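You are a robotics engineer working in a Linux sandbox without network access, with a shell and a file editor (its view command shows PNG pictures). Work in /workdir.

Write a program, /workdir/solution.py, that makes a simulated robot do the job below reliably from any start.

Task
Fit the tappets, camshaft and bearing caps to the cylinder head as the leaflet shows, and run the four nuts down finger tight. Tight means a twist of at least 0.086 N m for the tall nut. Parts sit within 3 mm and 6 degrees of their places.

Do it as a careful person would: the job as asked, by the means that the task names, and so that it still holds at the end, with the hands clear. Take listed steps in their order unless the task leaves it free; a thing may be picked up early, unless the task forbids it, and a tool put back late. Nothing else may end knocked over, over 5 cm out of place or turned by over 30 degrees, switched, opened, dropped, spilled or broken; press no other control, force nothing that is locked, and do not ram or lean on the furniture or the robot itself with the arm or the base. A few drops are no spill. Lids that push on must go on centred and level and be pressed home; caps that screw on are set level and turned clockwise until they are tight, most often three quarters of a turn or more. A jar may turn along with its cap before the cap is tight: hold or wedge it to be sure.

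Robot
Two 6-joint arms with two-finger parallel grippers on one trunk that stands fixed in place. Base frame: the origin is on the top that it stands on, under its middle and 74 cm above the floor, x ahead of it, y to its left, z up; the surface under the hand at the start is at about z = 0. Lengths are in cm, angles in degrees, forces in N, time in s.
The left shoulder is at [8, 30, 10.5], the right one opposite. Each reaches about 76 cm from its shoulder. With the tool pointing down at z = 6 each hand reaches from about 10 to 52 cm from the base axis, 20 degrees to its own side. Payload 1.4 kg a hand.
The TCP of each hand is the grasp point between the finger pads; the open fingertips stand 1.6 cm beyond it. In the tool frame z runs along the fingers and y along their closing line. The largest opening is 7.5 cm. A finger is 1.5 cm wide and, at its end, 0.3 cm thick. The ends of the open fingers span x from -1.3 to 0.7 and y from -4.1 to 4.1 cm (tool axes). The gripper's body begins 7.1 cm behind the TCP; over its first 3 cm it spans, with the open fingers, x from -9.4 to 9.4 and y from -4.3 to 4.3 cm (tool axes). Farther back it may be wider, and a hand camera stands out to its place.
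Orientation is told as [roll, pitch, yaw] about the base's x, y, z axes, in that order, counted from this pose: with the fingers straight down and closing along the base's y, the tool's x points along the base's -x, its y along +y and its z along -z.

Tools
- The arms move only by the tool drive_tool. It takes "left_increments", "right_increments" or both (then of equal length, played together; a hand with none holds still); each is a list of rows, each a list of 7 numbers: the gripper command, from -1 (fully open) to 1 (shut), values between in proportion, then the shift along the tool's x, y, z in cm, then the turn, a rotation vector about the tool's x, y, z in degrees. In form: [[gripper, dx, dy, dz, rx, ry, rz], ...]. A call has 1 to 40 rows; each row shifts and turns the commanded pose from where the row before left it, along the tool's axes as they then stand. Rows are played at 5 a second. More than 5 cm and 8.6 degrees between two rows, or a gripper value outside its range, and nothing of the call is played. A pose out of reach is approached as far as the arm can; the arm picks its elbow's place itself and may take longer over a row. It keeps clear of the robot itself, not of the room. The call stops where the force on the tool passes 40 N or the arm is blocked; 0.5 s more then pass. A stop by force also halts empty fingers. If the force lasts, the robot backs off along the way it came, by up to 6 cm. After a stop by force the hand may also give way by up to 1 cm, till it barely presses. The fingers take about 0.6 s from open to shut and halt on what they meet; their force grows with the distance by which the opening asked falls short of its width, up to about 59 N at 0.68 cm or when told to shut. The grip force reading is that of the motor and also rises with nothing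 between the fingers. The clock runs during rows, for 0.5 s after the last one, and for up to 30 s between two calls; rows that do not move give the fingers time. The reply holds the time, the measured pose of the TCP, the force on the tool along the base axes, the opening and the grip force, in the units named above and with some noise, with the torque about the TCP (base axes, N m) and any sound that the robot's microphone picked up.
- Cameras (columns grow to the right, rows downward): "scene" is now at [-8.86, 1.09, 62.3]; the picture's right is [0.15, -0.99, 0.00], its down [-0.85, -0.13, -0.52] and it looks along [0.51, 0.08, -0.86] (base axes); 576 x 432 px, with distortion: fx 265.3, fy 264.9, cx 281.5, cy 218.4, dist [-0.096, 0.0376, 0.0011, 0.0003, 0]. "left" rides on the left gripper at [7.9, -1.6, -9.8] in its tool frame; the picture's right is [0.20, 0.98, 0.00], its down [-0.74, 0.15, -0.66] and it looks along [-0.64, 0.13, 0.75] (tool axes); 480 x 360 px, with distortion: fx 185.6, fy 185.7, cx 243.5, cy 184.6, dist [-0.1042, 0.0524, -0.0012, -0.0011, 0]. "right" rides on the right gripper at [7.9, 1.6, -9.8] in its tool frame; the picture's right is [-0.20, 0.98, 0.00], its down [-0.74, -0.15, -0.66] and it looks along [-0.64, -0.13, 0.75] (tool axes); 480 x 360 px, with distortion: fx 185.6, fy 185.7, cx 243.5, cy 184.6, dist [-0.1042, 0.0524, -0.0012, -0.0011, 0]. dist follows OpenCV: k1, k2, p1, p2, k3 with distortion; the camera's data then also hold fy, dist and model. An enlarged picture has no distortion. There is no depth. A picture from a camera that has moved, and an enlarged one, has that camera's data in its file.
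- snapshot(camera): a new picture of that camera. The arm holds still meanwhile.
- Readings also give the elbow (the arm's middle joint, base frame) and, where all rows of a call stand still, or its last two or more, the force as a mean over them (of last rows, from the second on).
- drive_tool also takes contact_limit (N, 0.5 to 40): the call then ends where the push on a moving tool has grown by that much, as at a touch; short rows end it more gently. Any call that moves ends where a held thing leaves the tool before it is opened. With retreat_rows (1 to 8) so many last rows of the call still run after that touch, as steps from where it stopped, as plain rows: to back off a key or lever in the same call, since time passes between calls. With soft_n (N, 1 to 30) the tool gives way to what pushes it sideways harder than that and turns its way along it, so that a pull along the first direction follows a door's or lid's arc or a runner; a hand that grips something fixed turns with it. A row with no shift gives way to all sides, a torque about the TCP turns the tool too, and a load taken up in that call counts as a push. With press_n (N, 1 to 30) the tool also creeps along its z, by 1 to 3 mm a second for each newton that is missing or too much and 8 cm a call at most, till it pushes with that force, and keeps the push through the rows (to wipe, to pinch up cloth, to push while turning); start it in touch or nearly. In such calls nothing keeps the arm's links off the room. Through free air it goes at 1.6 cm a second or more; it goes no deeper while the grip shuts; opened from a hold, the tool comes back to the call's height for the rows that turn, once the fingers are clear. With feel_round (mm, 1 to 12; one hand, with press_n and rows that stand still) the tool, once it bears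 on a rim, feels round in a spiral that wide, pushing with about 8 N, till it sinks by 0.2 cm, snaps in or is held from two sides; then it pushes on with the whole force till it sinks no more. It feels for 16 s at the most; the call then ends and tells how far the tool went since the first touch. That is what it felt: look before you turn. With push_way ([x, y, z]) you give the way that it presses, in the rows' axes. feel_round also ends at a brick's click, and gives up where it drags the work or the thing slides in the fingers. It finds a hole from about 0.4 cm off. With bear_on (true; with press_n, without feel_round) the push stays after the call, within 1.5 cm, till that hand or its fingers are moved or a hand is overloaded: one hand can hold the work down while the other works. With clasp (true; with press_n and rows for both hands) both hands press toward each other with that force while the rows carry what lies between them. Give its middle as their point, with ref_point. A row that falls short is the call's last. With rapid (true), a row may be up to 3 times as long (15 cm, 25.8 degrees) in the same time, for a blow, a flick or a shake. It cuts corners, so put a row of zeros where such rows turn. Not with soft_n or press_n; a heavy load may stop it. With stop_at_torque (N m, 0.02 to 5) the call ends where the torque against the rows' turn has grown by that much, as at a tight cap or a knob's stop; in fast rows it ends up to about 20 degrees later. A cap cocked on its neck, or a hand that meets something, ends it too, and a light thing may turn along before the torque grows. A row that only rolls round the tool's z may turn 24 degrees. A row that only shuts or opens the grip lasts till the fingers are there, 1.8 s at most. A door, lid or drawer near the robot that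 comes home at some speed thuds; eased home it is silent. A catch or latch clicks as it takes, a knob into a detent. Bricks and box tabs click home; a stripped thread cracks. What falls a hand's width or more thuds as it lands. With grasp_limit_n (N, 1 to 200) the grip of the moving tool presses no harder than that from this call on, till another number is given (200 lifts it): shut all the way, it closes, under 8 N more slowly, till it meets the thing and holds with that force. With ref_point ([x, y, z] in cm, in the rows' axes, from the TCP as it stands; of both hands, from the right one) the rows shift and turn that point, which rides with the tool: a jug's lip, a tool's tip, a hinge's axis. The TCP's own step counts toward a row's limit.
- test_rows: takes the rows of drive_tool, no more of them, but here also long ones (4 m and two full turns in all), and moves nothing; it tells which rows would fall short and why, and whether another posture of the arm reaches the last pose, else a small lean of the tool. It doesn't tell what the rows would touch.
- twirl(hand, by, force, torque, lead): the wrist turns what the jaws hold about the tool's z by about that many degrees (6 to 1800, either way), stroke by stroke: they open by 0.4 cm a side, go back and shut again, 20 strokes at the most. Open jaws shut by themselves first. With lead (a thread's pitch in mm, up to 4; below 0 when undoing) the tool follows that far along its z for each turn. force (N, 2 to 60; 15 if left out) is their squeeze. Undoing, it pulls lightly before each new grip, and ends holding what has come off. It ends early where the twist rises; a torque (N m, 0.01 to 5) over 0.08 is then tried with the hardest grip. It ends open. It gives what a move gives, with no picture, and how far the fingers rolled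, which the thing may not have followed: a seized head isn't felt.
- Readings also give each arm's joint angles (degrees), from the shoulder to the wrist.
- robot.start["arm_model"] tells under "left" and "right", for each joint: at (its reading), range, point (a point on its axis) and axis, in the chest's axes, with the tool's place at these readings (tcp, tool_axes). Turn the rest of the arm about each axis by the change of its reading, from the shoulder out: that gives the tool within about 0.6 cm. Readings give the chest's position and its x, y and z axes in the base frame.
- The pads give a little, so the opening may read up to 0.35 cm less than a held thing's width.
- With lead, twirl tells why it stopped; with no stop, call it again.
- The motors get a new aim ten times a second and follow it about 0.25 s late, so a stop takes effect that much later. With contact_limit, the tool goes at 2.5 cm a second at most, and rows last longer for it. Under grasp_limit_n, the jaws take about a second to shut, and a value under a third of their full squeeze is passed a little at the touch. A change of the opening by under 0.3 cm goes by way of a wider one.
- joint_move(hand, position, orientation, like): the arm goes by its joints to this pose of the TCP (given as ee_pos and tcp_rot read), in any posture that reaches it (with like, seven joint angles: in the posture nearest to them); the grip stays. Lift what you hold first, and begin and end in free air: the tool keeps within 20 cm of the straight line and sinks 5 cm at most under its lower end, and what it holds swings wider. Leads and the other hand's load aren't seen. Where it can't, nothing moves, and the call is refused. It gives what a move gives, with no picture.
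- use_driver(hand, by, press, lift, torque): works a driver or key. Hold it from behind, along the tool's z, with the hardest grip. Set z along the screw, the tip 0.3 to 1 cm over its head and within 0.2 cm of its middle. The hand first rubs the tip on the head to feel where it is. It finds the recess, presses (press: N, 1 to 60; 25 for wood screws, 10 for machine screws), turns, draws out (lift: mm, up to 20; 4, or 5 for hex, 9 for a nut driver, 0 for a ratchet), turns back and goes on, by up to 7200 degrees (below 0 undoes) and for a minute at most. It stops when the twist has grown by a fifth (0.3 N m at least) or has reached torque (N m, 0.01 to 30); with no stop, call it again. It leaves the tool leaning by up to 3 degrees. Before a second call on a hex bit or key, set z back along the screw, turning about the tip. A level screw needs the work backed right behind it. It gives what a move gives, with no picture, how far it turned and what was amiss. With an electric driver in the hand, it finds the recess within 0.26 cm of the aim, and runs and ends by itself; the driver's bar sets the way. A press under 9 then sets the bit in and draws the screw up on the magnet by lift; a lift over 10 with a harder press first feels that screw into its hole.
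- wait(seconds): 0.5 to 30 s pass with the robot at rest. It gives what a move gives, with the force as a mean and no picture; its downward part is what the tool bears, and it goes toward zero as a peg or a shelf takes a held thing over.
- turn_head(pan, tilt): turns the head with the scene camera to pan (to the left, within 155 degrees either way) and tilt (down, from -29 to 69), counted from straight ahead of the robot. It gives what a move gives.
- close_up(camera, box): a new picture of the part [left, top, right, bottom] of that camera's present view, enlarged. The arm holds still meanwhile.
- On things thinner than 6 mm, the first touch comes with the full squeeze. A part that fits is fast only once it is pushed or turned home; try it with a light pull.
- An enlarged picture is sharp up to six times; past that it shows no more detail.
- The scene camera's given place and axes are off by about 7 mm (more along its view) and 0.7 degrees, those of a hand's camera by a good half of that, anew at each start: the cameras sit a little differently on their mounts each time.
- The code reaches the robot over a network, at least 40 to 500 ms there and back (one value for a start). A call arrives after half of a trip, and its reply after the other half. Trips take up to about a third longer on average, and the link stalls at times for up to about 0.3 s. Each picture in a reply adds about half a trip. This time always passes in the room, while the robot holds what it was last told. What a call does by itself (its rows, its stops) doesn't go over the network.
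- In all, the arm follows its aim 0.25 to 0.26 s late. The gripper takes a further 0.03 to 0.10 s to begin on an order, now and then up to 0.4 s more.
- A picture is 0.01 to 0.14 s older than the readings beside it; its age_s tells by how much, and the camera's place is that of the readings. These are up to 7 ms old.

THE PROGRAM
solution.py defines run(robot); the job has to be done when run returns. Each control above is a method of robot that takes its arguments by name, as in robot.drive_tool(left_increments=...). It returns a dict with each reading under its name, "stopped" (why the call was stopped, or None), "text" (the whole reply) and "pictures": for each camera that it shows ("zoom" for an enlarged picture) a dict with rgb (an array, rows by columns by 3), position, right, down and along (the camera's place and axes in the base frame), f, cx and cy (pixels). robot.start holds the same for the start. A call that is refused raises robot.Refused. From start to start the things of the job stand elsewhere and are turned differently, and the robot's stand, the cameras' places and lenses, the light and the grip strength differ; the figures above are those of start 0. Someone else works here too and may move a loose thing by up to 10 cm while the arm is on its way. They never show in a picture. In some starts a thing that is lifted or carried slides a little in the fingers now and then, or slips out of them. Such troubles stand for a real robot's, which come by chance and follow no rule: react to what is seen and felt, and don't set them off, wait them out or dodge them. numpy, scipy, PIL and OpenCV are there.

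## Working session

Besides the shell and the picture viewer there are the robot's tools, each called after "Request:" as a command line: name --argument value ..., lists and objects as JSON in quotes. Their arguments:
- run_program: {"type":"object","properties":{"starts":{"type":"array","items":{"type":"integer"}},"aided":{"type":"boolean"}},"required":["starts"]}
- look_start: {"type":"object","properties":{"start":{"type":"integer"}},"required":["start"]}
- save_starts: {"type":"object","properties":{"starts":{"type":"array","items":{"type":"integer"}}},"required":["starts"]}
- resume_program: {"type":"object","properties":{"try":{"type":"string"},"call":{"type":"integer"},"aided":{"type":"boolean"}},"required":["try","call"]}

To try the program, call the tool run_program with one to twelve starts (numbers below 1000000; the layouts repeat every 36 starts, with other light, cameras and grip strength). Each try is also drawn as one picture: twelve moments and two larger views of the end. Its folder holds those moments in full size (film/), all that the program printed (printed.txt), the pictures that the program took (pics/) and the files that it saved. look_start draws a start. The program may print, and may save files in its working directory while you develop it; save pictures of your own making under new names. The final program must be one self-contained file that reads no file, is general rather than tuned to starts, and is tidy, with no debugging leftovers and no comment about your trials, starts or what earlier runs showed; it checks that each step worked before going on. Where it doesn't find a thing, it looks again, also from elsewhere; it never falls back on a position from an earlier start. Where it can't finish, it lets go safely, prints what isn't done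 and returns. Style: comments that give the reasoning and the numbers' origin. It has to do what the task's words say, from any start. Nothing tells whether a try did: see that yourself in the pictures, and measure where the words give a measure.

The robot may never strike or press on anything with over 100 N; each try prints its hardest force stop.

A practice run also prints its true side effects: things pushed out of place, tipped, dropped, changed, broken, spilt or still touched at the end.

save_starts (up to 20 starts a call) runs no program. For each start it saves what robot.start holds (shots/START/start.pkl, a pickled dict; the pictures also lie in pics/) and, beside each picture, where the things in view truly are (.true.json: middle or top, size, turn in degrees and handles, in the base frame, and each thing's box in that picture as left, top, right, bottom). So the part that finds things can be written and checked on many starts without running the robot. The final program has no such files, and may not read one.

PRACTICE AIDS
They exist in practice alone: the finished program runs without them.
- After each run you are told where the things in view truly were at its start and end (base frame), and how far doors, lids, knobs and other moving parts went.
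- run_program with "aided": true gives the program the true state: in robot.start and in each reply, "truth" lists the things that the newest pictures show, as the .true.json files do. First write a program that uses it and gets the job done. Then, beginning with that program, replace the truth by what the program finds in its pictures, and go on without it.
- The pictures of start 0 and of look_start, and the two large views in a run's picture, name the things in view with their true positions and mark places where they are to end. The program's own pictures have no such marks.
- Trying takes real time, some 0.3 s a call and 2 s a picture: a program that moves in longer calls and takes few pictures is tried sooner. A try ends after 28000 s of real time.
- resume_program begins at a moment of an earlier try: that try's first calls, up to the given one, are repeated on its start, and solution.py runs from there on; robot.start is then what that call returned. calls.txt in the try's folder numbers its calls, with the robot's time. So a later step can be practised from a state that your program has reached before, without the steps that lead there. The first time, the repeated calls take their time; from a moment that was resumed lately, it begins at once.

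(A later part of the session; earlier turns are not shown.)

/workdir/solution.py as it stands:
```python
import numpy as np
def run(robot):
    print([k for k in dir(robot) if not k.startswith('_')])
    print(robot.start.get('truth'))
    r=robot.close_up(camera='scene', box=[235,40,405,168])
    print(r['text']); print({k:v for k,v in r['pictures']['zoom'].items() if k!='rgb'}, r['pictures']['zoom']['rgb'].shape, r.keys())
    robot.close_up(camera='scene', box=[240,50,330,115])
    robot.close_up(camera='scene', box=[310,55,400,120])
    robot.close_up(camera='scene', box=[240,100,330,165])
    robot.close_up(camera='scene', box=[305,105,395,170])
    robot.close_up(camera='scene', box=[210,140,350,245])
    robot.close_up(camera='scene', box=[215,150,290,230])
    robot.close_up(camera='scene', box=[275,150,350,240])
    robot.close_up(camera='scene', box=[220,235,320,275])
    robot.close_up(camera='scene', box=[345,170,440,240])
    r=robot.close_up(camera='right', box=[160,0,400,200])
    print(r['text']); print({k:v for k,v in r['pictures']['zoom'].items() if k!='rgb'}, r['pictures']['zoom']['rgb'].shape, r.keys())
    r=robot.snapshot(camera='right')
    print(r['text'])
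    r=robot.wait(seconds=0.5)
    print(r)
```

View /workdir/v/a.png

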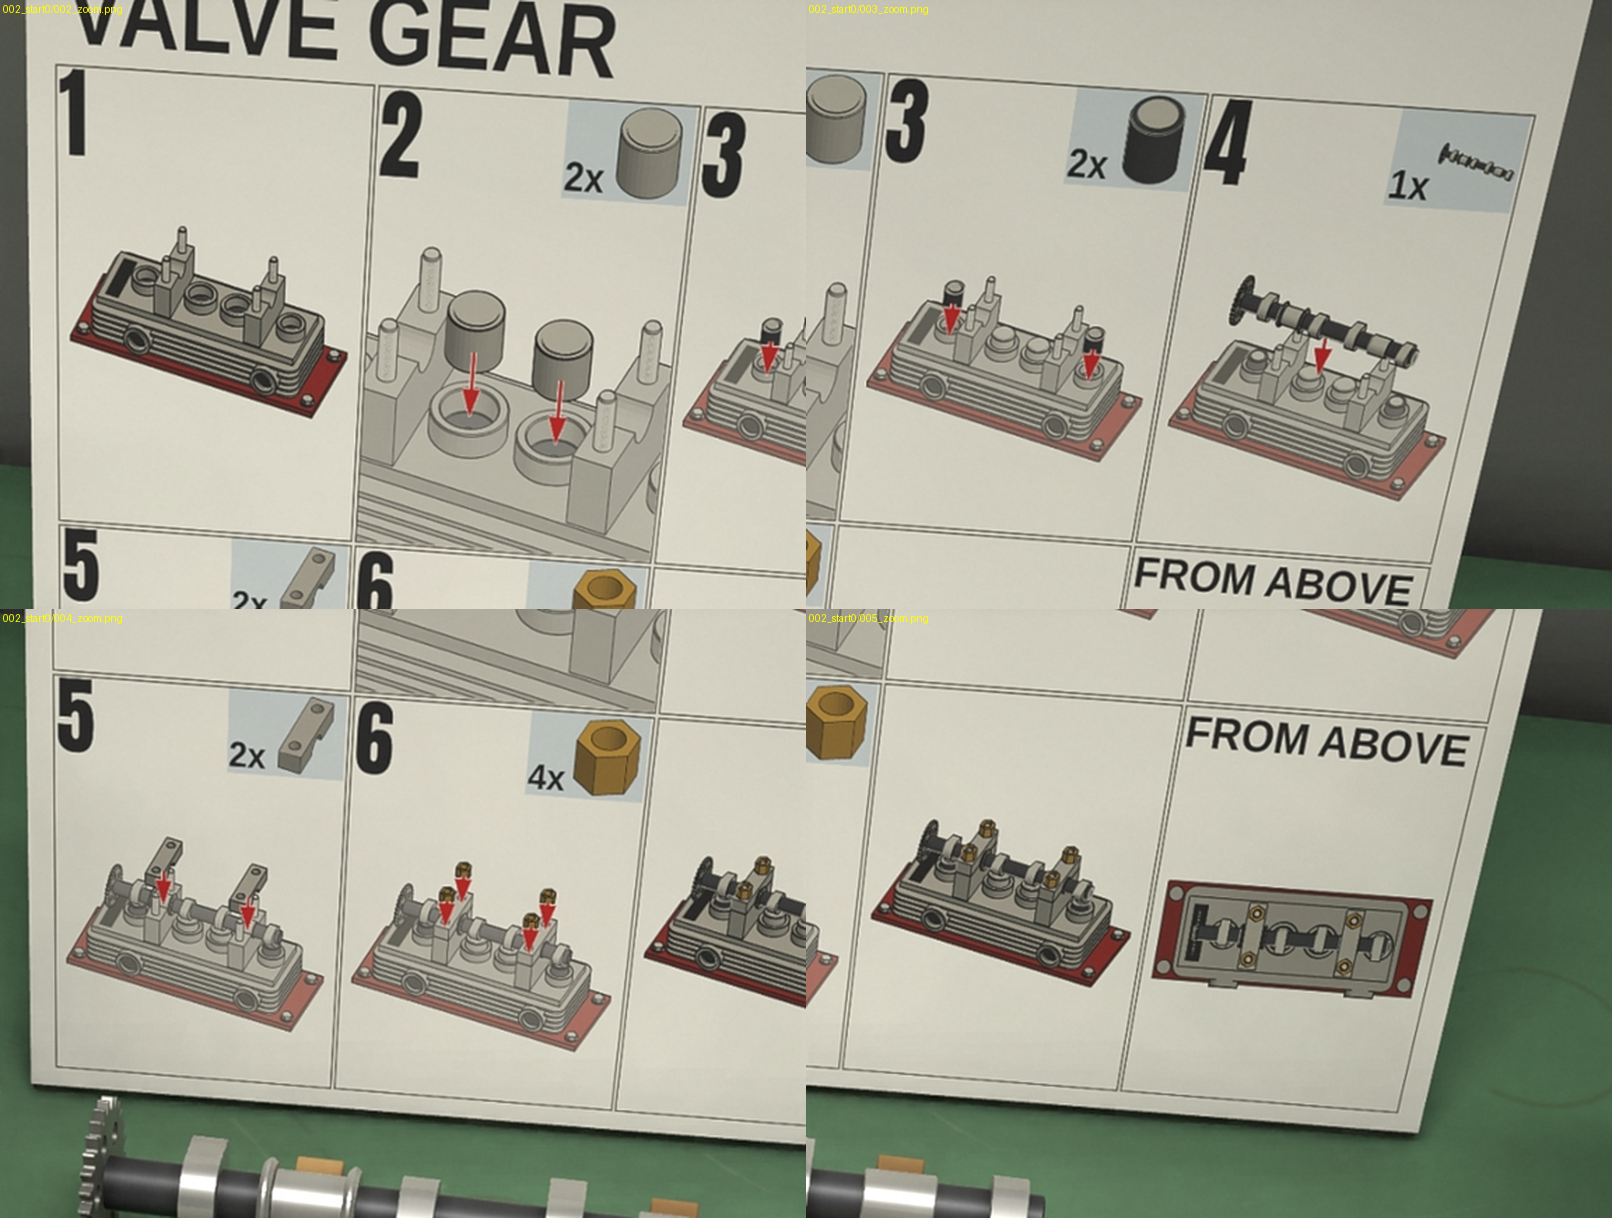

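View /workdir/v/b.png

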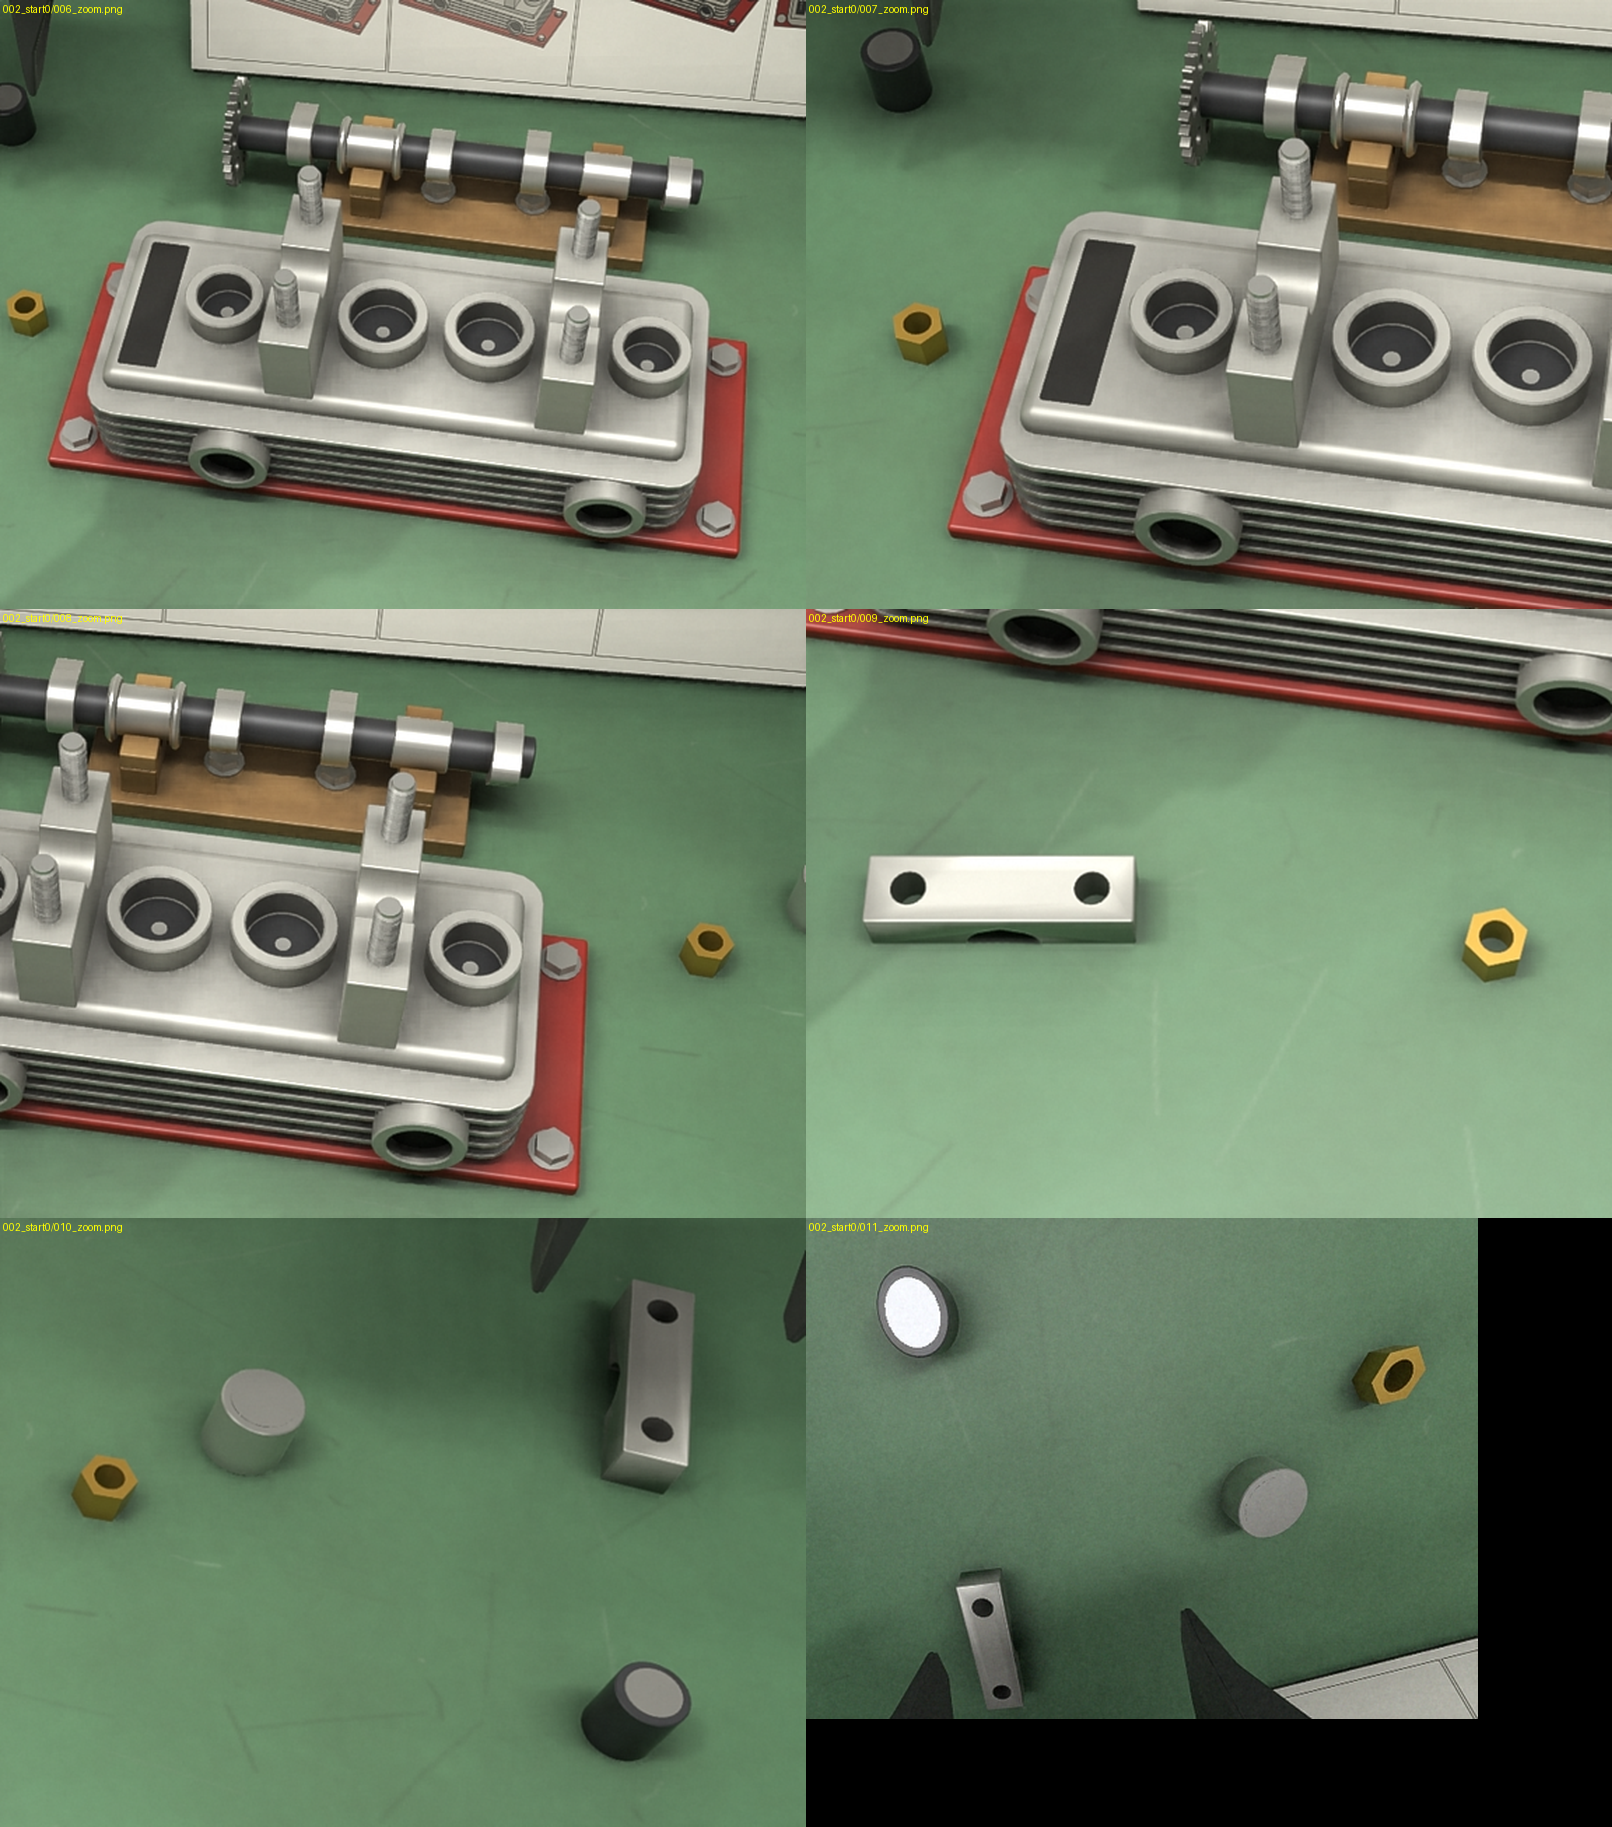

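```bash
cd /workdir; python3 -c "
import json,pickle
for s in range(20):
    T={}
    for c in ['scene','left','right']:
        for t in json.load(open(f'shots/{s}/pics/000_{c}.true.json'))['things']:
            T[(t['name'],tuple(t['centre']))]=t
    st=pickle.load(open(f'shots/{s}/start.pkl','rb'))
    p=st['pictures']['scene']
    print('---',s,len(T),'cam',p['position'],p['f'],st['head pan, tilt'],st['left_ee_pos'],st['right_ee_pos'],st['chest position'], st['pictures']['left']['f'])
    for k,t in sorted(T.items()):
        print('   ',t['name'][:14].ljust(14),t['centre'],t['yaw'],t['tilt'], t['size'] if t['name']=='camshaft' else '', t['foot_top_z'] if t['name']=='camshaft' else '', {k:v for k,v in t.items() if k not in ('name','centre','yaw','tilt','size','foot_top_z','box')} or '')
" | awk '{printf "%s%s", $0, (/^---/ ? "\n" : " |")} /^---/{}' | sed 's/|---/\n---/g; s/   */ /g' | cut -c1-900
```

```text
--- 0 11 cam [-8.86 1.09 62.3 ] 265.3 [8.7, 58.8] [39.7, 29.52, 11.3] [39.69, -29.62, 11.93] [0.0, -0.0, 10.52] 185.6
 bearing cap [16.4, 13.5, 0.9] 9.0 0 | bearing cap [44.7, -34.1, 0.9] -100.0 0 | camshaft [44.0, 5.7, 3.7] -90.0 0 [24.3, 5.5, 5.5] [0.9, 6.4] | large bright t [40.4, -19.7, 1.3] 8.0 0 | leaflet [61.8, 1.2, 13.3] -87.0 0 | small black ta [30.5, -31.6, 1.3] 115.0 0 | small black ta [45.5, 30.3, 1.3] -165.0 0 | tall nut [17.3, -1.7, 0.7] 81.0 0 | tall nut [21.5, 31.1, 0.7] -91.0 0 | tall nut [33.2, 26.0, 0.7] 112.0 0 | tall nut [37.2, -14.6, 0.7] -3.0 0 
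--- 1 11 cam [-9.15 1.52 62.09] 322.8 [12.5, 60.4] [39.25, 29.5, 11.44] [39.77, -29.57, 11.91] [-0.01, -0.0, 10.49] 185.6
 bearing cap [13.8, -11.6, 0.9] 13.0 0 | bearing cap [39.9, 39.3, 0.9] -166.0 0 | camshaft [44.0, 0.7, 3.7] -90.0 0 [24.3, 5.5, 5.5] [0.9, 6.4] | large bright t [43.7, -16.5, 1.3] -149.0 0 | leaflet [63.3, 4.2, 13.3] -93.0 0 | small black ta [44.3, 27.4, 1.3] -135.0 0 | small black ta [51.3, -20.8, 1.3] 50.0 0 | tall nut [14.3, -20.1, 0.7] 30.0 0 | tall nut [15.6, 22.6, 0.7] 96.0 0 | tall nut [19.4, -9.1, 0.7] 158.0 0 | tall nut [32.0, 31.9, 0.7] -92.0 0 
--- 2 11 cam [-8.450e+00 3.000e-02 6.264e+01] 267.4 [0.2, 56.1] [39.82, 29.53, 11.19] [39.7, -29.57, 11.97] [0.0, -0.01, 10.5] 185.6
 bearing cap [13.4, 16.7, 0.9] -114.0 0 | camshaft [44.0, -4.3, 3.7] -90.0 0 [24.3, 5.5, 5.5] [0.9, 6.4] | large bright t [26.5, -27.7, 1.3] 161.0 0 | large bright t [43.5, 20.5, 1.3] -96.0 0 | leaflet [65.4, -0.1, 13.3] -86.0 0 | small black ta [19.4, -35.9, 1.3] 101.0 0 | small black ta [36.5, 16.2, 1.3] -36.0 0 | tall nut [23.5, -16.1, 0.7] -61.0 0 | tall nut [36.1, 29.2, 0.7] 174.0 0 | tall nut [41.6, 37.1, 0.7] 22.0 0 | tall nut [55.5, -25.9, 0.7] -158.0 0 
--- 3 12 cam [-9.71 -2.29 61.79] 283.2 [-20.0, 62.9] [39.73, 29.5, 11.77] [39.47, -29.58, 12.49] [0.01, -0.0, 10.5] 185.6
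 bearing cap [12.3, 16.1, 0.9] -74.0 0 | bearing cap [17.3, -28.6, 0.9] -162.0 0 | camshaft [37.4, 2.9, 2.3] 100.0 30 [24.3, 5.5, 5.5] [-2.4, 6.9] | large bright t [22.8, -50.8, 1.3] 135.0 0 | large bright t [33.7, 21.4, 1.3] 65.0 0 | leaflet [64.8, -3.9, 13.3] -84.0 0 | small black ta [49.1, -3.1, 1.3] 45.0 0 | small black ta [49.2, -42.4, 1.3] 32.0 0 | tall nut [37.2, -40.8, 0.7] 35.0 0 | tall nut [39.0, -35.2, 0.7] -171.0 0 | tall nut [48.2, 25.5, 0.7] -119.0 0 | tall nut [49.7, 19.5, 0.7] -5.0 0 
--- 4 12 cam [-8.91 -0.81 62.21] 279.7 [-6.5, 59.5] [39.61, 29.54, 11.33] [39.62, -29.56, 12.02] [0.01, 0.01, 10.49] 185.6
 bearing cap [32.8, 17.3, 0.9] -113.0 0 | bearing cap [40.1, -44.4, 0.9] -74.0 0 | camshaft [44.0, -4.3, 3.7] -90.0 0 [24.3, 5.5, 5.5] [0.9, 6.4] | large bright t [31.0, 26.4, 1.3] -44.0 0 | large bright t [35.8, -23.5, 1.3] 160.0 0 | leaflet [62.8, -8.9, 13.3] -83.0 0 | small black ta [13.7, -3.6, 1.3] 134.0 0 | small black ta [42.9, -31.5, 1.3] -99.0 0 | tall nut [12.9, 13.4, 0.7] -84.0 0 | tall nut [26.4, -26.3, 0.7] 120.0 0 | tall nut [29.4, -32.0, 0.7] -99.0 0 | tall nut [33.6, 35.0, 0.7] -103.0 0 
--- 5 12 cam [-8.87 -0.83 62.26] 242.8 [-6.6, 59.1] [39.62, 29.56, 11.23] [39.7, -29.62, 11.9] [0.01, -0.01, 10.49] 185.6
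 bearing cap [18.0, -10.6, 0.9] 70.0 0 | bearing cap [34.0, -26.6, 0.9] -28.0 0 | camshaft [41.9, 12.4, 2.1] -27.0 76 [24.3, 5.5, 5.5] [-2.0, 6.1] | large bright t [15.2, -25.1, 1.3] 40.0 0 | large bright t [39.8, 23.9, 1.3] -177.0 0 | leaflet [64.5, -4.1, 13.3] -90.0 0 | small black ta [44.3, -33.3, 1.3] 21.0 0 | small black ta [47.6, 23.8, 1.3] -73.0 0 | tall nut [23.9, -30.9, 0.7] 82.0 0 | tall nut [30.1, 27.1, 0.7] 113.0 0 | tall nut [39.6, 36.0, 0.7] 134.0 0 | tall nut [50.8, -23.0, 0.7] -167.0 0 
--- 6 12 cam [-9.01 1.75 62.29] 264.6 [14.1, 58.9] [39.24, 29.5, 11.46] [39.69, -29.59, 11.92] [0.0, 0.01, 10.5] 185.6
 bearing cap [12.1, 14.2, 0.9] -105.0 0 | bearing cap [37.9, 35.6, 0.9] -164.0 0 | camshaft [44.0, 10.7, 3.7] -90.0 0 [24.3, 5.5, 5.5] [0.9, 6.4] | large bright t [36.4, 48.2, 1.3] -160.0 0 | large bright t [38.5, -14.4, 1.3] -159.0 0 | leaflet [65.1, 19.7, 13.3] -89.0 0 | small black ta [27.9, 37.6, 1.3] 171.0 0 | small black ta [50.0, -2.0, 1.3] 177.0 0 | tall nut [21.4, 15.5, 0.7] 29.0 0 | tall nut [24.9, -22.3, 0.7] -171.0 0 | tall nut [29.3, 31.1, 0.7] -117.0 0 | tall nut [59.0, -11.0, 0.7] 43.0 0 
--- 7 12 cam [-9.12 -1.23 62.07] 290.9 [-10.1, 60.7] [39.64, 29.54, 10.74] [39.82, -29.48, 12.33] [0.0, 0.01, 10.5] 185.6
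 bearing cap [15.0, -17.8, 0.9] 5.0 0 | bearing cap [54.1, 28.5, 0.9] 174.0 0 | camshaft [44.0, -4.3, 3.7] -90.0 0 [24.3, 5.5, 5.5] [0.9, 6.4] | large bright t [19.2, 15.9, 1.3] 176.0 0 | large bright t [35.1, -24.4, 1.3] 15.0 0 | leaflet [65.5, -14.8, 13.3] -86.0 0 | small black ta [38.9, -40.2, 1.3] -37.0 0 | small black ta [48.1, 22.3, 1.3] 109.0 0 | tall nut [41.8, 21.8, 0.7] -129.0 0 | tall nut [42.5, 15.3, 0.7] 47.0 0 | tall nut [42.6, -32.6, 0.7] 38.0 0 | tall nut [45.4, -24.2, 0.7] -165.0 0 
--- 8 12 cam [-8.24 -0.55 62.91] 270.2 [-4.1, 54.1] [39.85, 29.56, 11.24] [39.73, -29.62, 11.97] [0.0, -0.01, 10.5] 185.6
 bearing cap [40.6, -22.5, 0.9] -77.0 0 | bearing cap [40.7, 25.6, 0.9] -64.0 0 | camshaft [44.0, -4.3, 3.7] -90.0 0 [24.3, 5.5, 5.5] [0.9, 6.4] | large bright t [20.2, 14.4, 1.3] 108.0 0 | large bright t [50.6, -7.4, 1.3] -22.0 0 | leaflet [64.3, -3.1, 13.3] -89.0 0 | small black ta [31.6, -41.2, 1.3] 9.0 0 | small black ta [49.0, 20.4, 1.3] -173.0 0 | tall nut [38.5, -34.4, 0.7] -178.0 0 | tall nut [43.8, 10.8, 0.7] -88.0 0 | tall nut [44.4, 33.0, 0.7] 53.0 0 | tall nut [56.1, -28.7, 0.7] 171.0 0 
--- 9 12 cam [-9.06 0.14 62.02] 280.5 [1.1, 61.0] [39.78, 29.54, 11.29] [39.72, -29.5, 11.95] [-0.01, -0.02, 10.5] 185.6
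 bearing cap [12.5, -13.0, 0.9] 130.0 0 | bearing cap [26.9, 30.8, 0.9] -5.0 0 | camshaft [39.0, 0.7, 3.7] -90.0 0 [24.3, 5.5, 5.5] [0.9, 6.4] | large bright t [39.0, -25.4, 1.3] -49.0 0 | large bright t [54.0, 32.7, 1.3] -159.0 0 | leaflet [60.1, -6.7, 13.3] -93.0 0 | small black ta [3.5, 11.1, 1.3] 136.0 0 | small black ta [31.4, -27.2, 1.3] -60.0 0 | tall nut [14.4, 12.2, 0.7] -68.0 0 | tall nut [21.5, -32.5, 0.7] 54.0 0 | tall nut [26.7, 23.0, 0.7] -17.0 0 | tall nut [46.3, -18.9, 0.7] 148.0 0 
--- 10 12 cam [-9.38 0.52 61.75] 259.3 [4.5, 63.3] [39.23, 29.55, 11.7] [39.61, -29.49, 12.29] [0.0, -0.02, 10.49] 185.6
 bearing cap [15.6, 1.6, 0.9] -84.0 0 | bearing cap [49.6, 26.4, 0.9] 80.0 0 | camshaft [38.9, 12.3, 2.2] 92.0 25 [24.3, 5.5, 5.5] [-2.3, 6.8] | large bright t [12.4, -21.8, 1.3] 109.0 0 | large bright t [34.7, 48.7, 1.3] 174.0 0 | leaflet [63.6, -6.0, 13.3] -88.0 0 | small black ta [19.9, 16.9, 1.3] 122.0 0 | small black ta [41.7, -8.0, 1.3] 142.0 0 | tall nut [13.9, 13.6, 0.7] -40.0 0 | tall nut [24.6, 31.0, 0.7] 124.0 0 | tall nut [36.6, -18.7, 0.7] 152.0 0 | tall nut [48.9, -9.2, 0.7] -11.0 0 
--- 11 10 cam [-9.38 -0.61 61.76] 256.6 [-5.3, 63.3] [39.77, 29.46, 11.24] [39.77, -29.59, 11.93] [0.01, -0.0, 10.49] 185.6
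 bearing cap [26.0, 21.6, 0.9] 104.0 0 | bearing cap [41.7, -20.3, 0.9] -7.0 0 | camshaft [43.6, 16.0, 2.0] 95.0 10 [24.3, 5.5, 5.5] [-1.8, 5.9] | large bright t [25.0, -33.3, 1.3] -160.0 0 | large bright t [35.1, 29.0, 1.3] -26.0 0 | leaflet [61.9, 3.0, 13.3] -89.0 0 | small black ta [36.3, -43.3, 1.3] 159.0 0 | tall nut [3.6, 17.3, 0.7] -171.0 0 | tall nut [16.0, -8.7, 0.7] 15.0 0 | tall nut [43.6, -9.2, 0.7] 70.0 0 
--- 12 12 cam [-8.39 1.18 62.81] 322.8 [8.8, 54.9] [39.65, 29.55, 11.33] [39.7, -29.57, 11.95] [-0.01, 0.01, 10.51] 185.6
 bearing cap [16.1, 11.6, 0.9] -3.0 0 | bearing cap [33.4, 33.4, 0.9] -79.0 0 | camshaft [49.9, 7.5, 2.0] -91.0 10 [24.3, 5.5, 5.5] [-1.8, 5.9] | large bright t [32.8, -26.7, 1.3] 26.0 0 | large bright t [41.5, 21.5, 1.3] -151.0 0 | leaflet [65.3, 4.6, 13.3] -94.0 0 | small black ta [12.4, 1.8, 1.3] 75.0 0 | small black ta [30.9, 46.6, 1.3] 167.0 0 | tall nut [30.3, 27.7, 0.7] -169.0 0 | tall nut [32.7, 39.0, 0.7] -158.0 0 | tall nut [45.4, -23.2, 0.7] 39.0 0 | tall nut [49.1, -11.2, 0.7] 73.0 0 
--- 13 12 cam [-7.98 2.07 63.57] 264.6 [14.5, 49.4] [39.64, 29.5, 11.22] [39.65, -29.54, 11.89] [0.0, -0.01, 10.49] 185.6
 bearing cap [14.1, 8.5, 0.9] -178.0 0 | bearing cap [42.1, 30.8, 0.9] 83.0 0 | camshaft [44.0, 5.7, 3.7] -90.0 0 [24.3, 5.5, 5.5] [0.9, 6.4] | large bright t [24.5, 42.7, 1.3] 106.0 0 | large bright t [44.9, -21.1, 1.3] -17.0 0 | leaflet [64.6, 6.3, 13.3] -92.0 0 | small black ta [18.6, 13.8, 1.3] 124.0 0 | small black ta [40.2, -27.9, 1.3] -128.0 0 | tall nut [20.9, 26.4, 0.7] 176.0 0 | tall nut [37.0, -17.5, 0.7] 139.0 0 | tall nut [38.4, 44.2, 0.7] -30.0 0 | tall nut [43.6, -15.8, 0.7] -159.0 0 
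--- 14 12 cam [-10.17 -1.8 61.31] 264.2 [-17.2, 67.3] [39.76, 29.51, 10.87] [39.84, -29.51, 12.01] [-0.01, 0.02, 10.51] 185.6
 bearing cap [25.1, -38.0, 0.9] -58.0 0 | bearing cap [25.6, 15.0, 0.9] 114.0 0 | camshaft [34.0, -14.3, 3.7] -90.0 0 [24.3, 5.5, 5.5] [0.9, 6.4] | large bright t [28.2, 26.1, 1.3] 57.0 0 | large bright t [32.9, -52.7, 1.3] -14.0 0 | leaflet [55.9, -15.4, 13.3] -93.0 0 | small black ta [0.5, 14.4, 1.3] -112.0 0 | small black ta [17.3, -49.1, 1.3] 6.0 0 | tall nut [6.8, -12.3, 0.7] -83.0 0 | tall nut [32.4, 2.9, 0.7] 64.0 0 | tall nut [37.5, -39.1, 0.7] 135.0 0 | tall nut [40.0, 7.0, 0.7] 58.0 0 
--- 15 12 cam [-9.14 -2.49 62.38] 284.4 [-20.0, 58.1] [39.74, 29.59, 10.89] [39.87, -29.52, 11.9] [-0.0, -0.02, 10.49] 185.6
 bearing cap [13.4, -4.7, 0.9] -57.0 0 | bearing cap [19.3, -14.7, 0.9] 18.0 0 | camshaft [44.0, -14.3, 3.7] -90.0 0 [24.3, 5.5, 5.5] [0.9, 6.4] | large bright t [13.0, 13.3, 1.3] -154.0 0 | large bright t [55.0, -46.7, 1.3] 172.0 0 | leaflet [66.0, -15.8, 13.3] -93.0 0 | small black ta [42.2, -55.4, 1.3] -21.0 0 | small black ta [47.9, 23.2, 1.3] -141.0 0 | tall nut [13.8, -47.4, 0.7] 62.0 0 | tall nut [33.2, 18.0, 0.7] 29.0 0 | tall nut [47.6, 14.4, 0.7] 18.0 0 | tall nut [50.1, -29.2, 0.7] 151.0 0 
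--- 16 12 cam [-8.53 0.44 62.57] 257.1 [3.3, 56.7] [39.64, 29.52, 11.28] [39.68, -29.54, 11.96] [-0.0, -0.01, 10.5] 185.6
 bearing cap [28.1, -30.0, 0.9] -8.0 0 | bearing cap [28.3, 39.1, 0.9] -59.0 0 | camshaft [44.4, 13.1, 2.0] 100.0 45 [24.3, 5.5, 5.5] [-2.6, 6.6] | large bright t [31.3, -19.4, 1.3] -139.0 0 | large bright t [34.3, 25.4, 1.3] -11.0 0 | leaflet [59.7, 4.7, 13.3] -87.0 0 | small black ta [24.1, -17.8, 1.3] 94.0 0 | small black ta [51.8, 33.9, 1.3] 102.0 0 | tall nut [17.3, 28.9, 0.7] 146.0 0 | tall nut [21.7, -12.8, 0.7] -175.0 0 | tall nut [39.4, 42.4, 0.7] 85.0 0 | tall nut [42.1, -11.2, 0.7] 117.0 0 
--- 17 11 cam [-9.92 -0.77 61.33] 234.9 [-7.3, 67.1] [30.52, 29.59, 12.33] [39.82, -29.52, 11.88] [-0.02, 0.02, 10.51] 185.6
 bearing cap [29.8, 12.6, 0.9] 161.0 0 | bearing cap [54.9, -19.3, 0.9] -134.0 0 | camshaft [17.8, -22.4, 2.0] 123.0 10 [24.3, 5.5, 5.5] [-1.8, 5.9] | large bright t [14.7, 9.3, 1.3] 20.0 0 | large bright t [55.1, -28.3, 1.3] -79.0 0 | leaflet [61.7, -2.0, 13.3] -44.0 0 | small black ta [-4.4, -12.7, 1.3] 97.0 0 | tall nut [18.4, 5.4, 0.7] -133.0 0 | tall nut [22.4, 7.0, 0.7] -169.0 0 | tall nut [30.1, -35.7, 0.7] -65.0 0 | tall nut [54.4, -49.3, 0.7] 34.0 0 
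--- 18 12 cam [-8.710e+00 -5.000e-02 6.236e+01] 291.8 [-0.4, 58.3] [39.74, 29.57, 11.27] [39.71, -29.53, 11.93] [0.01, -0.0, 10.49] 185.6
 bearing cap [36.8, 31.0, 0.9] 101.0 0 | bearing cap [48.1, -39.2, 0.9] -77.0 0 | camshaft [44.0, -4.3, 3.7] -90.0 0 [24.3, 5.5, 5.5] [0.9, 6.4] | large bright t [15.6, -7.0, 1.3] 160.0 0 | large bright t [37.5, -24.7, 1.3] -145.0 0 | leaflet [62.5, 1.4, 13.3] -93.0 0 | small black ta [13.6, -20.9, 1.3] -71.0 0 | small black ta [41.8, 14.2, 1.3] -132.0 0 | tall nut [19.0, 24.3, 0.7] -64.0 0 | tall nut [21.1, -9.3, 0.7] -48.0 0 | tall nut [29.1, -25.2, 0.7] 174.0 0 | tall nut [46.8, 37.4, 0.7] 75.0 0 
--- 19 11 cam [-10.42 -2.11 61.21] 270.6 [-20.8, 68.2] [39.63, 29.56, 11.22] [39.67, -29.54, 11.87] [-0.0, -0.01, 10.51] 185.6
 bearing cap [22.1, -31.5, 0.9] 48.0 0 | bearing cap [27.9, 20.9, 0.9] 31.0 0 | camshaft [35.2, -16.6, 2.3] -86.0 17 [24.3, 5.5, 5.5] [-2.1, 6.6] | large bright t [34.2, -45.4, 1.3] -120.0 0 | large bright t [38.9, 14.9, 1.3] -67.0 0 | leaflet [59.3, -13.4, 13.3] -88.0 0 | small black ta [6.8, 6.9, 1.3] -161.0 0 | small black ta [42.0, -20.9, 1.3] -106.0 0 | tall nut [12.4, 15.7, 0.7] 180.0 0 | tall nut [33.4, -34.3, 0.7] 28.0 0 | tall nut [56.4, 16.0, 0.7] -150.0 0 |
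```

```bash
cd /workdir; cat > explib.py <<'EOF'
import numpy as np, pickle, time, os
from scipy.spatial.transform import Rotation as Rot
R0=np.diag([-1.,1,-1])
def rpy(r,p,y): return Rot.from_euler('xyz',[r,p,y],degrees=True).as_matrix()@R0
def to_rpy(R): return Rot.from_matrix(R@R0).as_euler('xyz',degrees=True)
class Rec:
    def __init__(s,robot):
        s.robot=robot; s.log=[('start',{},robot.start)]; s.last=robot.start; s.grip={'left':-1,'right':-1}
    def call(s,name,**kw):
        t=time.time()
        r=getattr(s.robot,name)(**kw)
        s.log.append((name,kw,r))
        if 'time_s' in r: s.last=r
        s.dt=time.time()-t
        return r
    def pose(s,h): return np.array(s.last[h+'_ee_pos']), rpy(*s.last[h+'_tcp_rot'])
    def rows(s,p0,Ra,p1,Rb,g,step=2.0,ang=6.0,n=None):
        rv=Rot.from_matrix(Ra.T@Rb).as_rotvec(degrees=True)
        n=n or int(max(1,np.ceil(np.linalg.norm(p1-p0)/step),np.ceil(np.linalg.norm(rv)/ang)))
        out=[];R=Ra
        for i in range(n):
            out.append([g]+list(map(float,R.T@(p1-p0)/n))+list(map(float,rv/n)))
            R=R@Rot.from_rotvec(rv/n,degrees=True).as_matrix()
        return out
    def go(s,h,p,R,g=None,step=2.0,ang=6.0,hold=0,**kw):
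        if g is not None: s.grip[h]=g
        p0,Ra=s.pose(h); p=np.array(p,float)
        rows=s.rows(p0,Ra,p,R,s.grip[h],step,ang)+[[s.grip[h],0,0,0,0,0,0]]*hold
        r=s.call('drive_tool',**{h+'_increments':rows},**kw)
        q,Q=s.pose(h)
        print(len(s.log)-1,h,'go',np.round(p,2),'err',np.round(q-p,2),np.round(Rot.from_matrix(Q@R.T).as_rotvec(degrees=True),1),'F',r[h+'_contact_force'],'op',r[h+'_opening'],r['stopped'],list(r['pictures']),'dt %.1f'%s.dt,'t',r['time_s'])
        return r
    def save(s): pickle.dump(s.log,open('log.pkl','wb'))
EOF
cat > e1.py <<'EOF'
def run(robot):
    b=Rec(robot)
    print(os.getcwd())
    h='right'
    r=b.go(h,[36,-20,16],rpy(0,0,0))
    print(r['text'])
    for i in range(3):
        r=b.call('drive_tool',right_increments=[[-1,0,0,0,0,0,0]]); print(r['right_ee_pos'],r['right_tcp_rot'],b.dt)
    for i in range(6):
        r=b.call('drive_tool',right_increments=[[-1,0,0.1,0,0,0,0]]); print(r['right_ee_pos'],r['right_tcp_rot'],b.dt)
    for i in range(6):
        r=b.call('drive_tool',right_increments=[[-1,0,-0.1,0,0,0,0]]); print(r['right_ee_pos'],r['right_tcp_rot'],b.dt)
    for p,o in [([32,-2,18],(0,0,0)),([32,0,16],(0,0,45)),([32,0,16],(0,0,90)),([32,0,16],(0,0,135)),([32,-4,16],(0,0,90)),([30,-4,16],(0,0,0)),([30,-4,16],(0,0,-45))]:
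        b.go(h,p,rpy(*o)); print(b.last['right_joint angles'])
        b.call('close_up',camera=h,box=[120,0,360,180]); print(b.dt)
        b.call('close_up',camera='scene',box=[210,120,360,240])
    b.call('snapshot',camera='scene')
    b.save()
EOF
cat explib.py e1.py > solution.py
```

```text
(no output)
```

Request:
run_program --starts '[0]' --aided true

```text
start 0: the program ran to its end; ended at 38 s after 38 calls; force stops 0; side effects: none; picture: runs/003_start0/film.png
truly, at the start (base frame, cm): small black tappet middle [30.5, -31.6, 1.3], turned 115.0 degrees; large bright tappet middle [40.4, -19.7, 1.3], turned 8.0 degrees; small black tappet middle [45.5, 30.3, 1.3], turned -165.0 degrees; bearing cap middle [16.4, 13.5, 0.9], turned 9.0 degrees; bearing cap middle [44.7, -34.1, 0.9], turned -100.0 degrees; camshaft middle [44.0, 5.7, 3.7], turned -90.0 degrees; tall nut middle [33.2, 26.0, 0.7], turned 112.0 degrees; tall nut middle [21.5, 31.1, 0.7], turned -91.0 degrees; tall nut middle [37.2, -14.6, 0.7], turned -3.0 degrees; tall nut middle [17.3, -1.7, 0.7], turned 81.0 degrees; leaflet middle [61.8, 1.2, 13.3], turned -87.0 degrees
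truly, at the end (base frame, cm): small black tappet middle [30.5, -31.6, 1.3], turned 115.0 degrees; large bright tappet middle [40.4, -19.7, 1.3], turned 8.0 degrees; small black tappet middle [45.5, 30.3, 1.3], turned -165.0 degrees; bearing cap middle [16.4, 13.5, 0.9], turned 9.0 degrees; bearing cap middle [44.7, -34.1, 0.9], turned -100.0 degrees; camshaft middle [44.0, 5.7, 3.7], turned -90.0 degrees; tall nut middle [33.2, 26.0, 0.7], turned 112.0 degrees; tall nut middle [21.5, 31.1, 0.7], turned -91.0 degrees; tall nut middle [37.2, -14.6, 0.7], turned -3.0 degrees; tall nut middle [17.3, -1.7, 0.7], turned 81.0 degrees; leaflet middle [61.8, 1.2, 13.3], turned -87.0 degrees
.01, 0.0, -0.02]
right_opening: 7.49
right_finger_force: 0.0
right_joint angles: [15.9, 21.1, 0.0, 73.5, 86.8, 89.6, 16.0]
right_elbow: [17.1, -26.8, 35.12]
right joints allow a turn about the tool's z of: [100.0, -140.0]
chest position: [0.0, -0.0, 10.52]
chest axes: [[1.0, 0.0, 0.0], [0.0, 1.0, 0.0], [0.0, 0.0, 1.0]]
head pan, tilt: [8.7, 58.8]
[36.02, -19.98, 15.29] [0.0, 1.3, 0.0] 0.7901928424835205
[36.03, -19.98, 15.3] [0.0, 1.3, 0.0] 0.7178890705108643
[36.03, -19.98, 15.31] [0.0, 1.2, 0.0] 0.7375760078430176
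[36.03, -19.97, 15.32] [0.0, 1.2, 0.0] 1.3459796905517578
[36.04, -19.88, 15.35] [0.0, 1.2, 0.1] 0.8102879524230957
[36.09, -19.75, 15.56] [0.1, 0.9, 0.1] 0.7292790412902832
[36.06, -19.62, 15.56] [0.1, 0.8, 0.1] 0.701915979385376
[36.05, -19.6, 15.57] [0.2, 0.8, 0.1] 0.9276866912841797
[36.02, -19.42, 15.56] [0.2, 0.8, 0.1] 1.17508864402771
[36.03, -19.46, 15.57] [0.2, 0.8, 0.1] 0.5982875823974609
[36.03, -19.52, 15.59] [0.2, 0.8, 0.0] 0.6221508979797363
[36.04, -19.53, 15.6] [0.2, 0.7, 0.0] 0.806631326675415
[36.04, -19.58, 15.58] [0.2, 0.7, -0.1] 0.8216879367828369
[36.04, -19.61, 15.58] [0.2, 0.7, -0.1] 1.4079930782318115
[36.09, -19.66, 15.59] [0.2, 0.7, -0.1] 0.7972817420959473
17 right go [32. -2. 18.] err [  2.76 -13.59  -2.  ] [ 0.3  0.4 -0. ] F [-1.0, -1.5, -1.3] op 7.49 None [] dt 1.1 t 19.1
[23.3, 21.1, 0.0, 71.5, 87.7, 89.6, 23.3]
0.9463462829589844
20 right go [32.  0. 16.] err [  2.05 -12.78   0.41] [  0.9  -0.8 -37.4] F [-4.5, -1.4, -1.8] op 7.49 None [] dt 1.2 t 21.4
[28.8, 21.9, 0.0, 69.2, 87.7, 90.0, 21.1]
1.1624765396118164
23 right go [32.  0. 16.] err [  1.82 -11.53   0.04] [  0.9  -0.4 -73.5] F [-4.1, -3.7, -3.1] op 7.49 None [] dt 1.2 t 23.6
[31.6, 23.6, 0.0, 67.7, 87.7, 90.1, 15.1]
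0.8575429916381836
26 right go [32.  0. 16.] err [ 1.5  -9.91 -0.1 ] [ 1.600e+00 -1.000e-01 -1.005e+02] F [-3.3, -3.3, -1.6] op 7.49 None [] dt 1.0 t 26.2
[36.0, 25.3, 0.0, 65.6, 87.7, 90.1, 1.5]
0.8356115818023682
29 right go [32. -4. 16.] err [ 1.08 -4.54 -0.27] [  1.2  -0.8 -41.6] F [-3.0, -4.7, -3.7] op 7.49 None [] dt 1.3 t 28.7
[39.5, 26.3, 0.0, 64.4, 87.8, 90.0, -8.9]
0.8331644535064697
32 right go [30. -4. 16.] err [ 1.68 -2.61 -0.45] [ 0.5 -1.1 27.6] F [-0.7, -1.2, -0.2] op 7.49 None [] dt 1.1 t 31.5
[40.7, 26.8, 0.0, 64.1, 87.9, 90.0, 13.1]
0.7934038639068604
35 right go [30. -4. 16.] err [ 0.21  0.24 -0.37] [-0.4  0.4  0.1] F [2.8, 0.2, 1.0] op 7.49 None [] dt 1.9 t 36.0
[40.3, 20.5, 0.0, 73.2, 87.0, 90.1, 85.2]
0.9229147434234619
```

```bash
cd /workdir; d=$(ls -d runs/* | tail -1); cat $d/printed.txt; ls $d $d/pics | tr '\n' ' '
```

```text
/workdir/runs/003_start0
1 right go [ 36. -20.  16.] err [ 0.04 -0.07 -0.78] [ 0.   1.4 -0.1] F [4.5, 1.5, 0.2] op 7.49 None [] dt 1.3 t 1.9
time_s: 1.9
left_ee_pos: [39.71, 29.5, 11.3]
left_tcp_rot: [-0.4, 0.9, 0.1]
left_contact_force: [0.6, -0.2, 0.4]
left_moment: [0.03, 0.0, 0.0]
left_opening: 7.49
left_finger_force: 0.0
left_joint angles: [0.6, 25.3, 0.0, 76.5, 79.1, 89.6, 0.6]
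left_elbow: [19.31, 29.88, 34.4]
right_ee_pos: [36.04, -20.07, 15.22]
right_tcp_rot: [0.0, 1.4, -0.1]
right_contact_force: [4.5, 1.5, 0.2]
right_moment: [-0.01, 0.0, -0.02]
right_opening: 7.49
right_finger_force: 0.0
right_joint angles: [15.9, 21.1, 0.0, 73.5, 86.8, 89.6, 16.0]
right_elbow: [17.1, -26.8, 35.12]
right joints allow a turn about the tool's z of: [100.0, -140.0]
chest position: [0.0, -0.0, 10.52]
chest axes: [[1.0, 0.0, 0.0], [0.0, 1.0, 0.0], [0.0, 0.0, 1.0]]
head pan, tilt: [8.7, 58.8]
[36.02, -19.98, 15.29] [0.0, 1.3, 0.0] 0.7901928424835205
[36.03, -19.98, 15.3] [0.0, 1.3, 0.0] 0.7178890705108643
[36.03, -19.98, 15.31] [0.0, 1.2, 0.0] 0.7375760078430176
[36.03, -19.97, 15.32] [0.0, 1.2, 0.0] 1.3459796905517578
[36.04, -19.88, 15.35] [0.0, 1.2, 0.1] 0.8102879524230957
[36.09, -19.75, 15.56] [0.1, 0.9, 0.1] 0.7292790412902832
[36.06, -19.62, 15.56] [0.1, 0.8, 0.1] 0.701915979385376
[36.05, -19.6, 15.57] [0.2, 0.8, 0.1] 0.9276866912841797
[36.02, -19.42, 15.56] [0.2, 0.8, 0.1] 1.17508864402771
[36.03, -19.46, 15.57] [0.2, 0.8, 0.1] 0.5982875823974609
[36.03, -19.52, 15.59] [0.2, 0.8, 0.0] 0.6221508979797363
[36.04, -19.53, 15.6] [0.2, 0.7, 0.0] 0.806631326675415
[36.04, -19.58, 15.58] [0.2, 0.7, -0.1] 0.8216879367828369
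[36.04, -19.61, 15.58] [0.2, 0.7, -0.1] 1.4079930782318115
[36.09, -19.66, 15.59] [0.2, 0.7, -0.1] 0.7972817420959473
17 right go [32. -2. 18.] err [  2.76 -13.59  -2.  ] [ 0.3  0.4 -0. ] F [-1.0, -1.5, -1.3] op 7.49 None [] dt 1.1 t 19.1
[23.3, 21.1, 0.0, 71.5, 87.7, 89.6, 23.3]
0.9463462829589844
20 right go [32.  0. 16.] err [  2.05 -12.78   0.41] [  0.9  -0.8 -37.4] F [-4.5, -1.4, -1.8] op 7.49 None [] dt 1.2 t 21.4
[28.8, 21.9, 0.0, 69.2, 87.7, 90.0, 21.1]
1.1624765396118164
23 right go [32.  0. 16.] err [  1.82 -11.53   0.04] [  0.9  -0.4 -73.5] F [-4.1, -3.7, -3.1] op 7.49 None [] dt 1.2 t 23.6
[31.6, 23.6, 0.0, 67.7, 87.7, 90.1, 15.1]
0.8575429916381836
26 right go [32.  0. 16.] err [ 1.5  -9.91 -0.1 ] [ 1.600e+00 -1.000e-01 -1.005e+02] F [-3.3, -3.3, -1.6] op 7.49 None [] dt 1.0 t 26.2
[36.0, 25.3, 0.0, 65.6, 87.7, 90.1, 1.5]
0.8356115818023682
29 right go [32. -4. 16.] err [ 1.08 -4.54 -0.27] [  1.2  -0.8 -41.6] F [-3.0, -4.7, -3.7] op 7.49 None [] dt 1.3 t 28.7
[39.5, 26.3, 0.0, 64.4, 87.8, 90.0, -8.9]
0.8331644535064697
32 right go [30. -4. 16.] err [ 1.68 -2.61 -0.45] [ 0.5 -1.1 27.6] F [-0.7, -1.2, -0.2] op 7.49 None [] dt 1.1 t 31.5
[40.7, 26.8, 0.0, 64.1, 87.9, 90.0, 13.1]
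0.7934038639068604
35 right go [30. -4. 16.] err [ 0.21  0.24 -0.37] [-0.4  0.4  0.1] F [2.8, 0.2, 1.0] op 7.49 None [] dt 1.9 t 36.0
[40.3, 20.5, 0.0, 73.2, 87.0, 90.1, 85.2]
0.9229147434234619
runs/003_start0: calls.txt film film.png log.pkl pics printed.txt solution.py  runs/003_start0/pics: 000_left.json 000_left.png 000_right.json 000_right.png 000_scene.json 000_scene.png 021_zoom.json 021_zoom.png 022_zoom.json 022_zoom.png 025_zoom.json 025_zoom.png 026_zoom.json 026_zoom.png 028_zoom.json 028_zoom.png 029_zoom.json 029_zoom.png 031_zoom.json 031_zoom.png 033_zoom.json 033_zoom.png 035_zoom.json 035_zoom.png 036_zoom.json 036_zoom.png 038_zoom.json 038_zoom.png 040_zoom.json 040_zoom.png 042_zoom.json 042_zoom.png 043_zoom.json 043_zoom.png 044_scene.json 044_scene.png 
```

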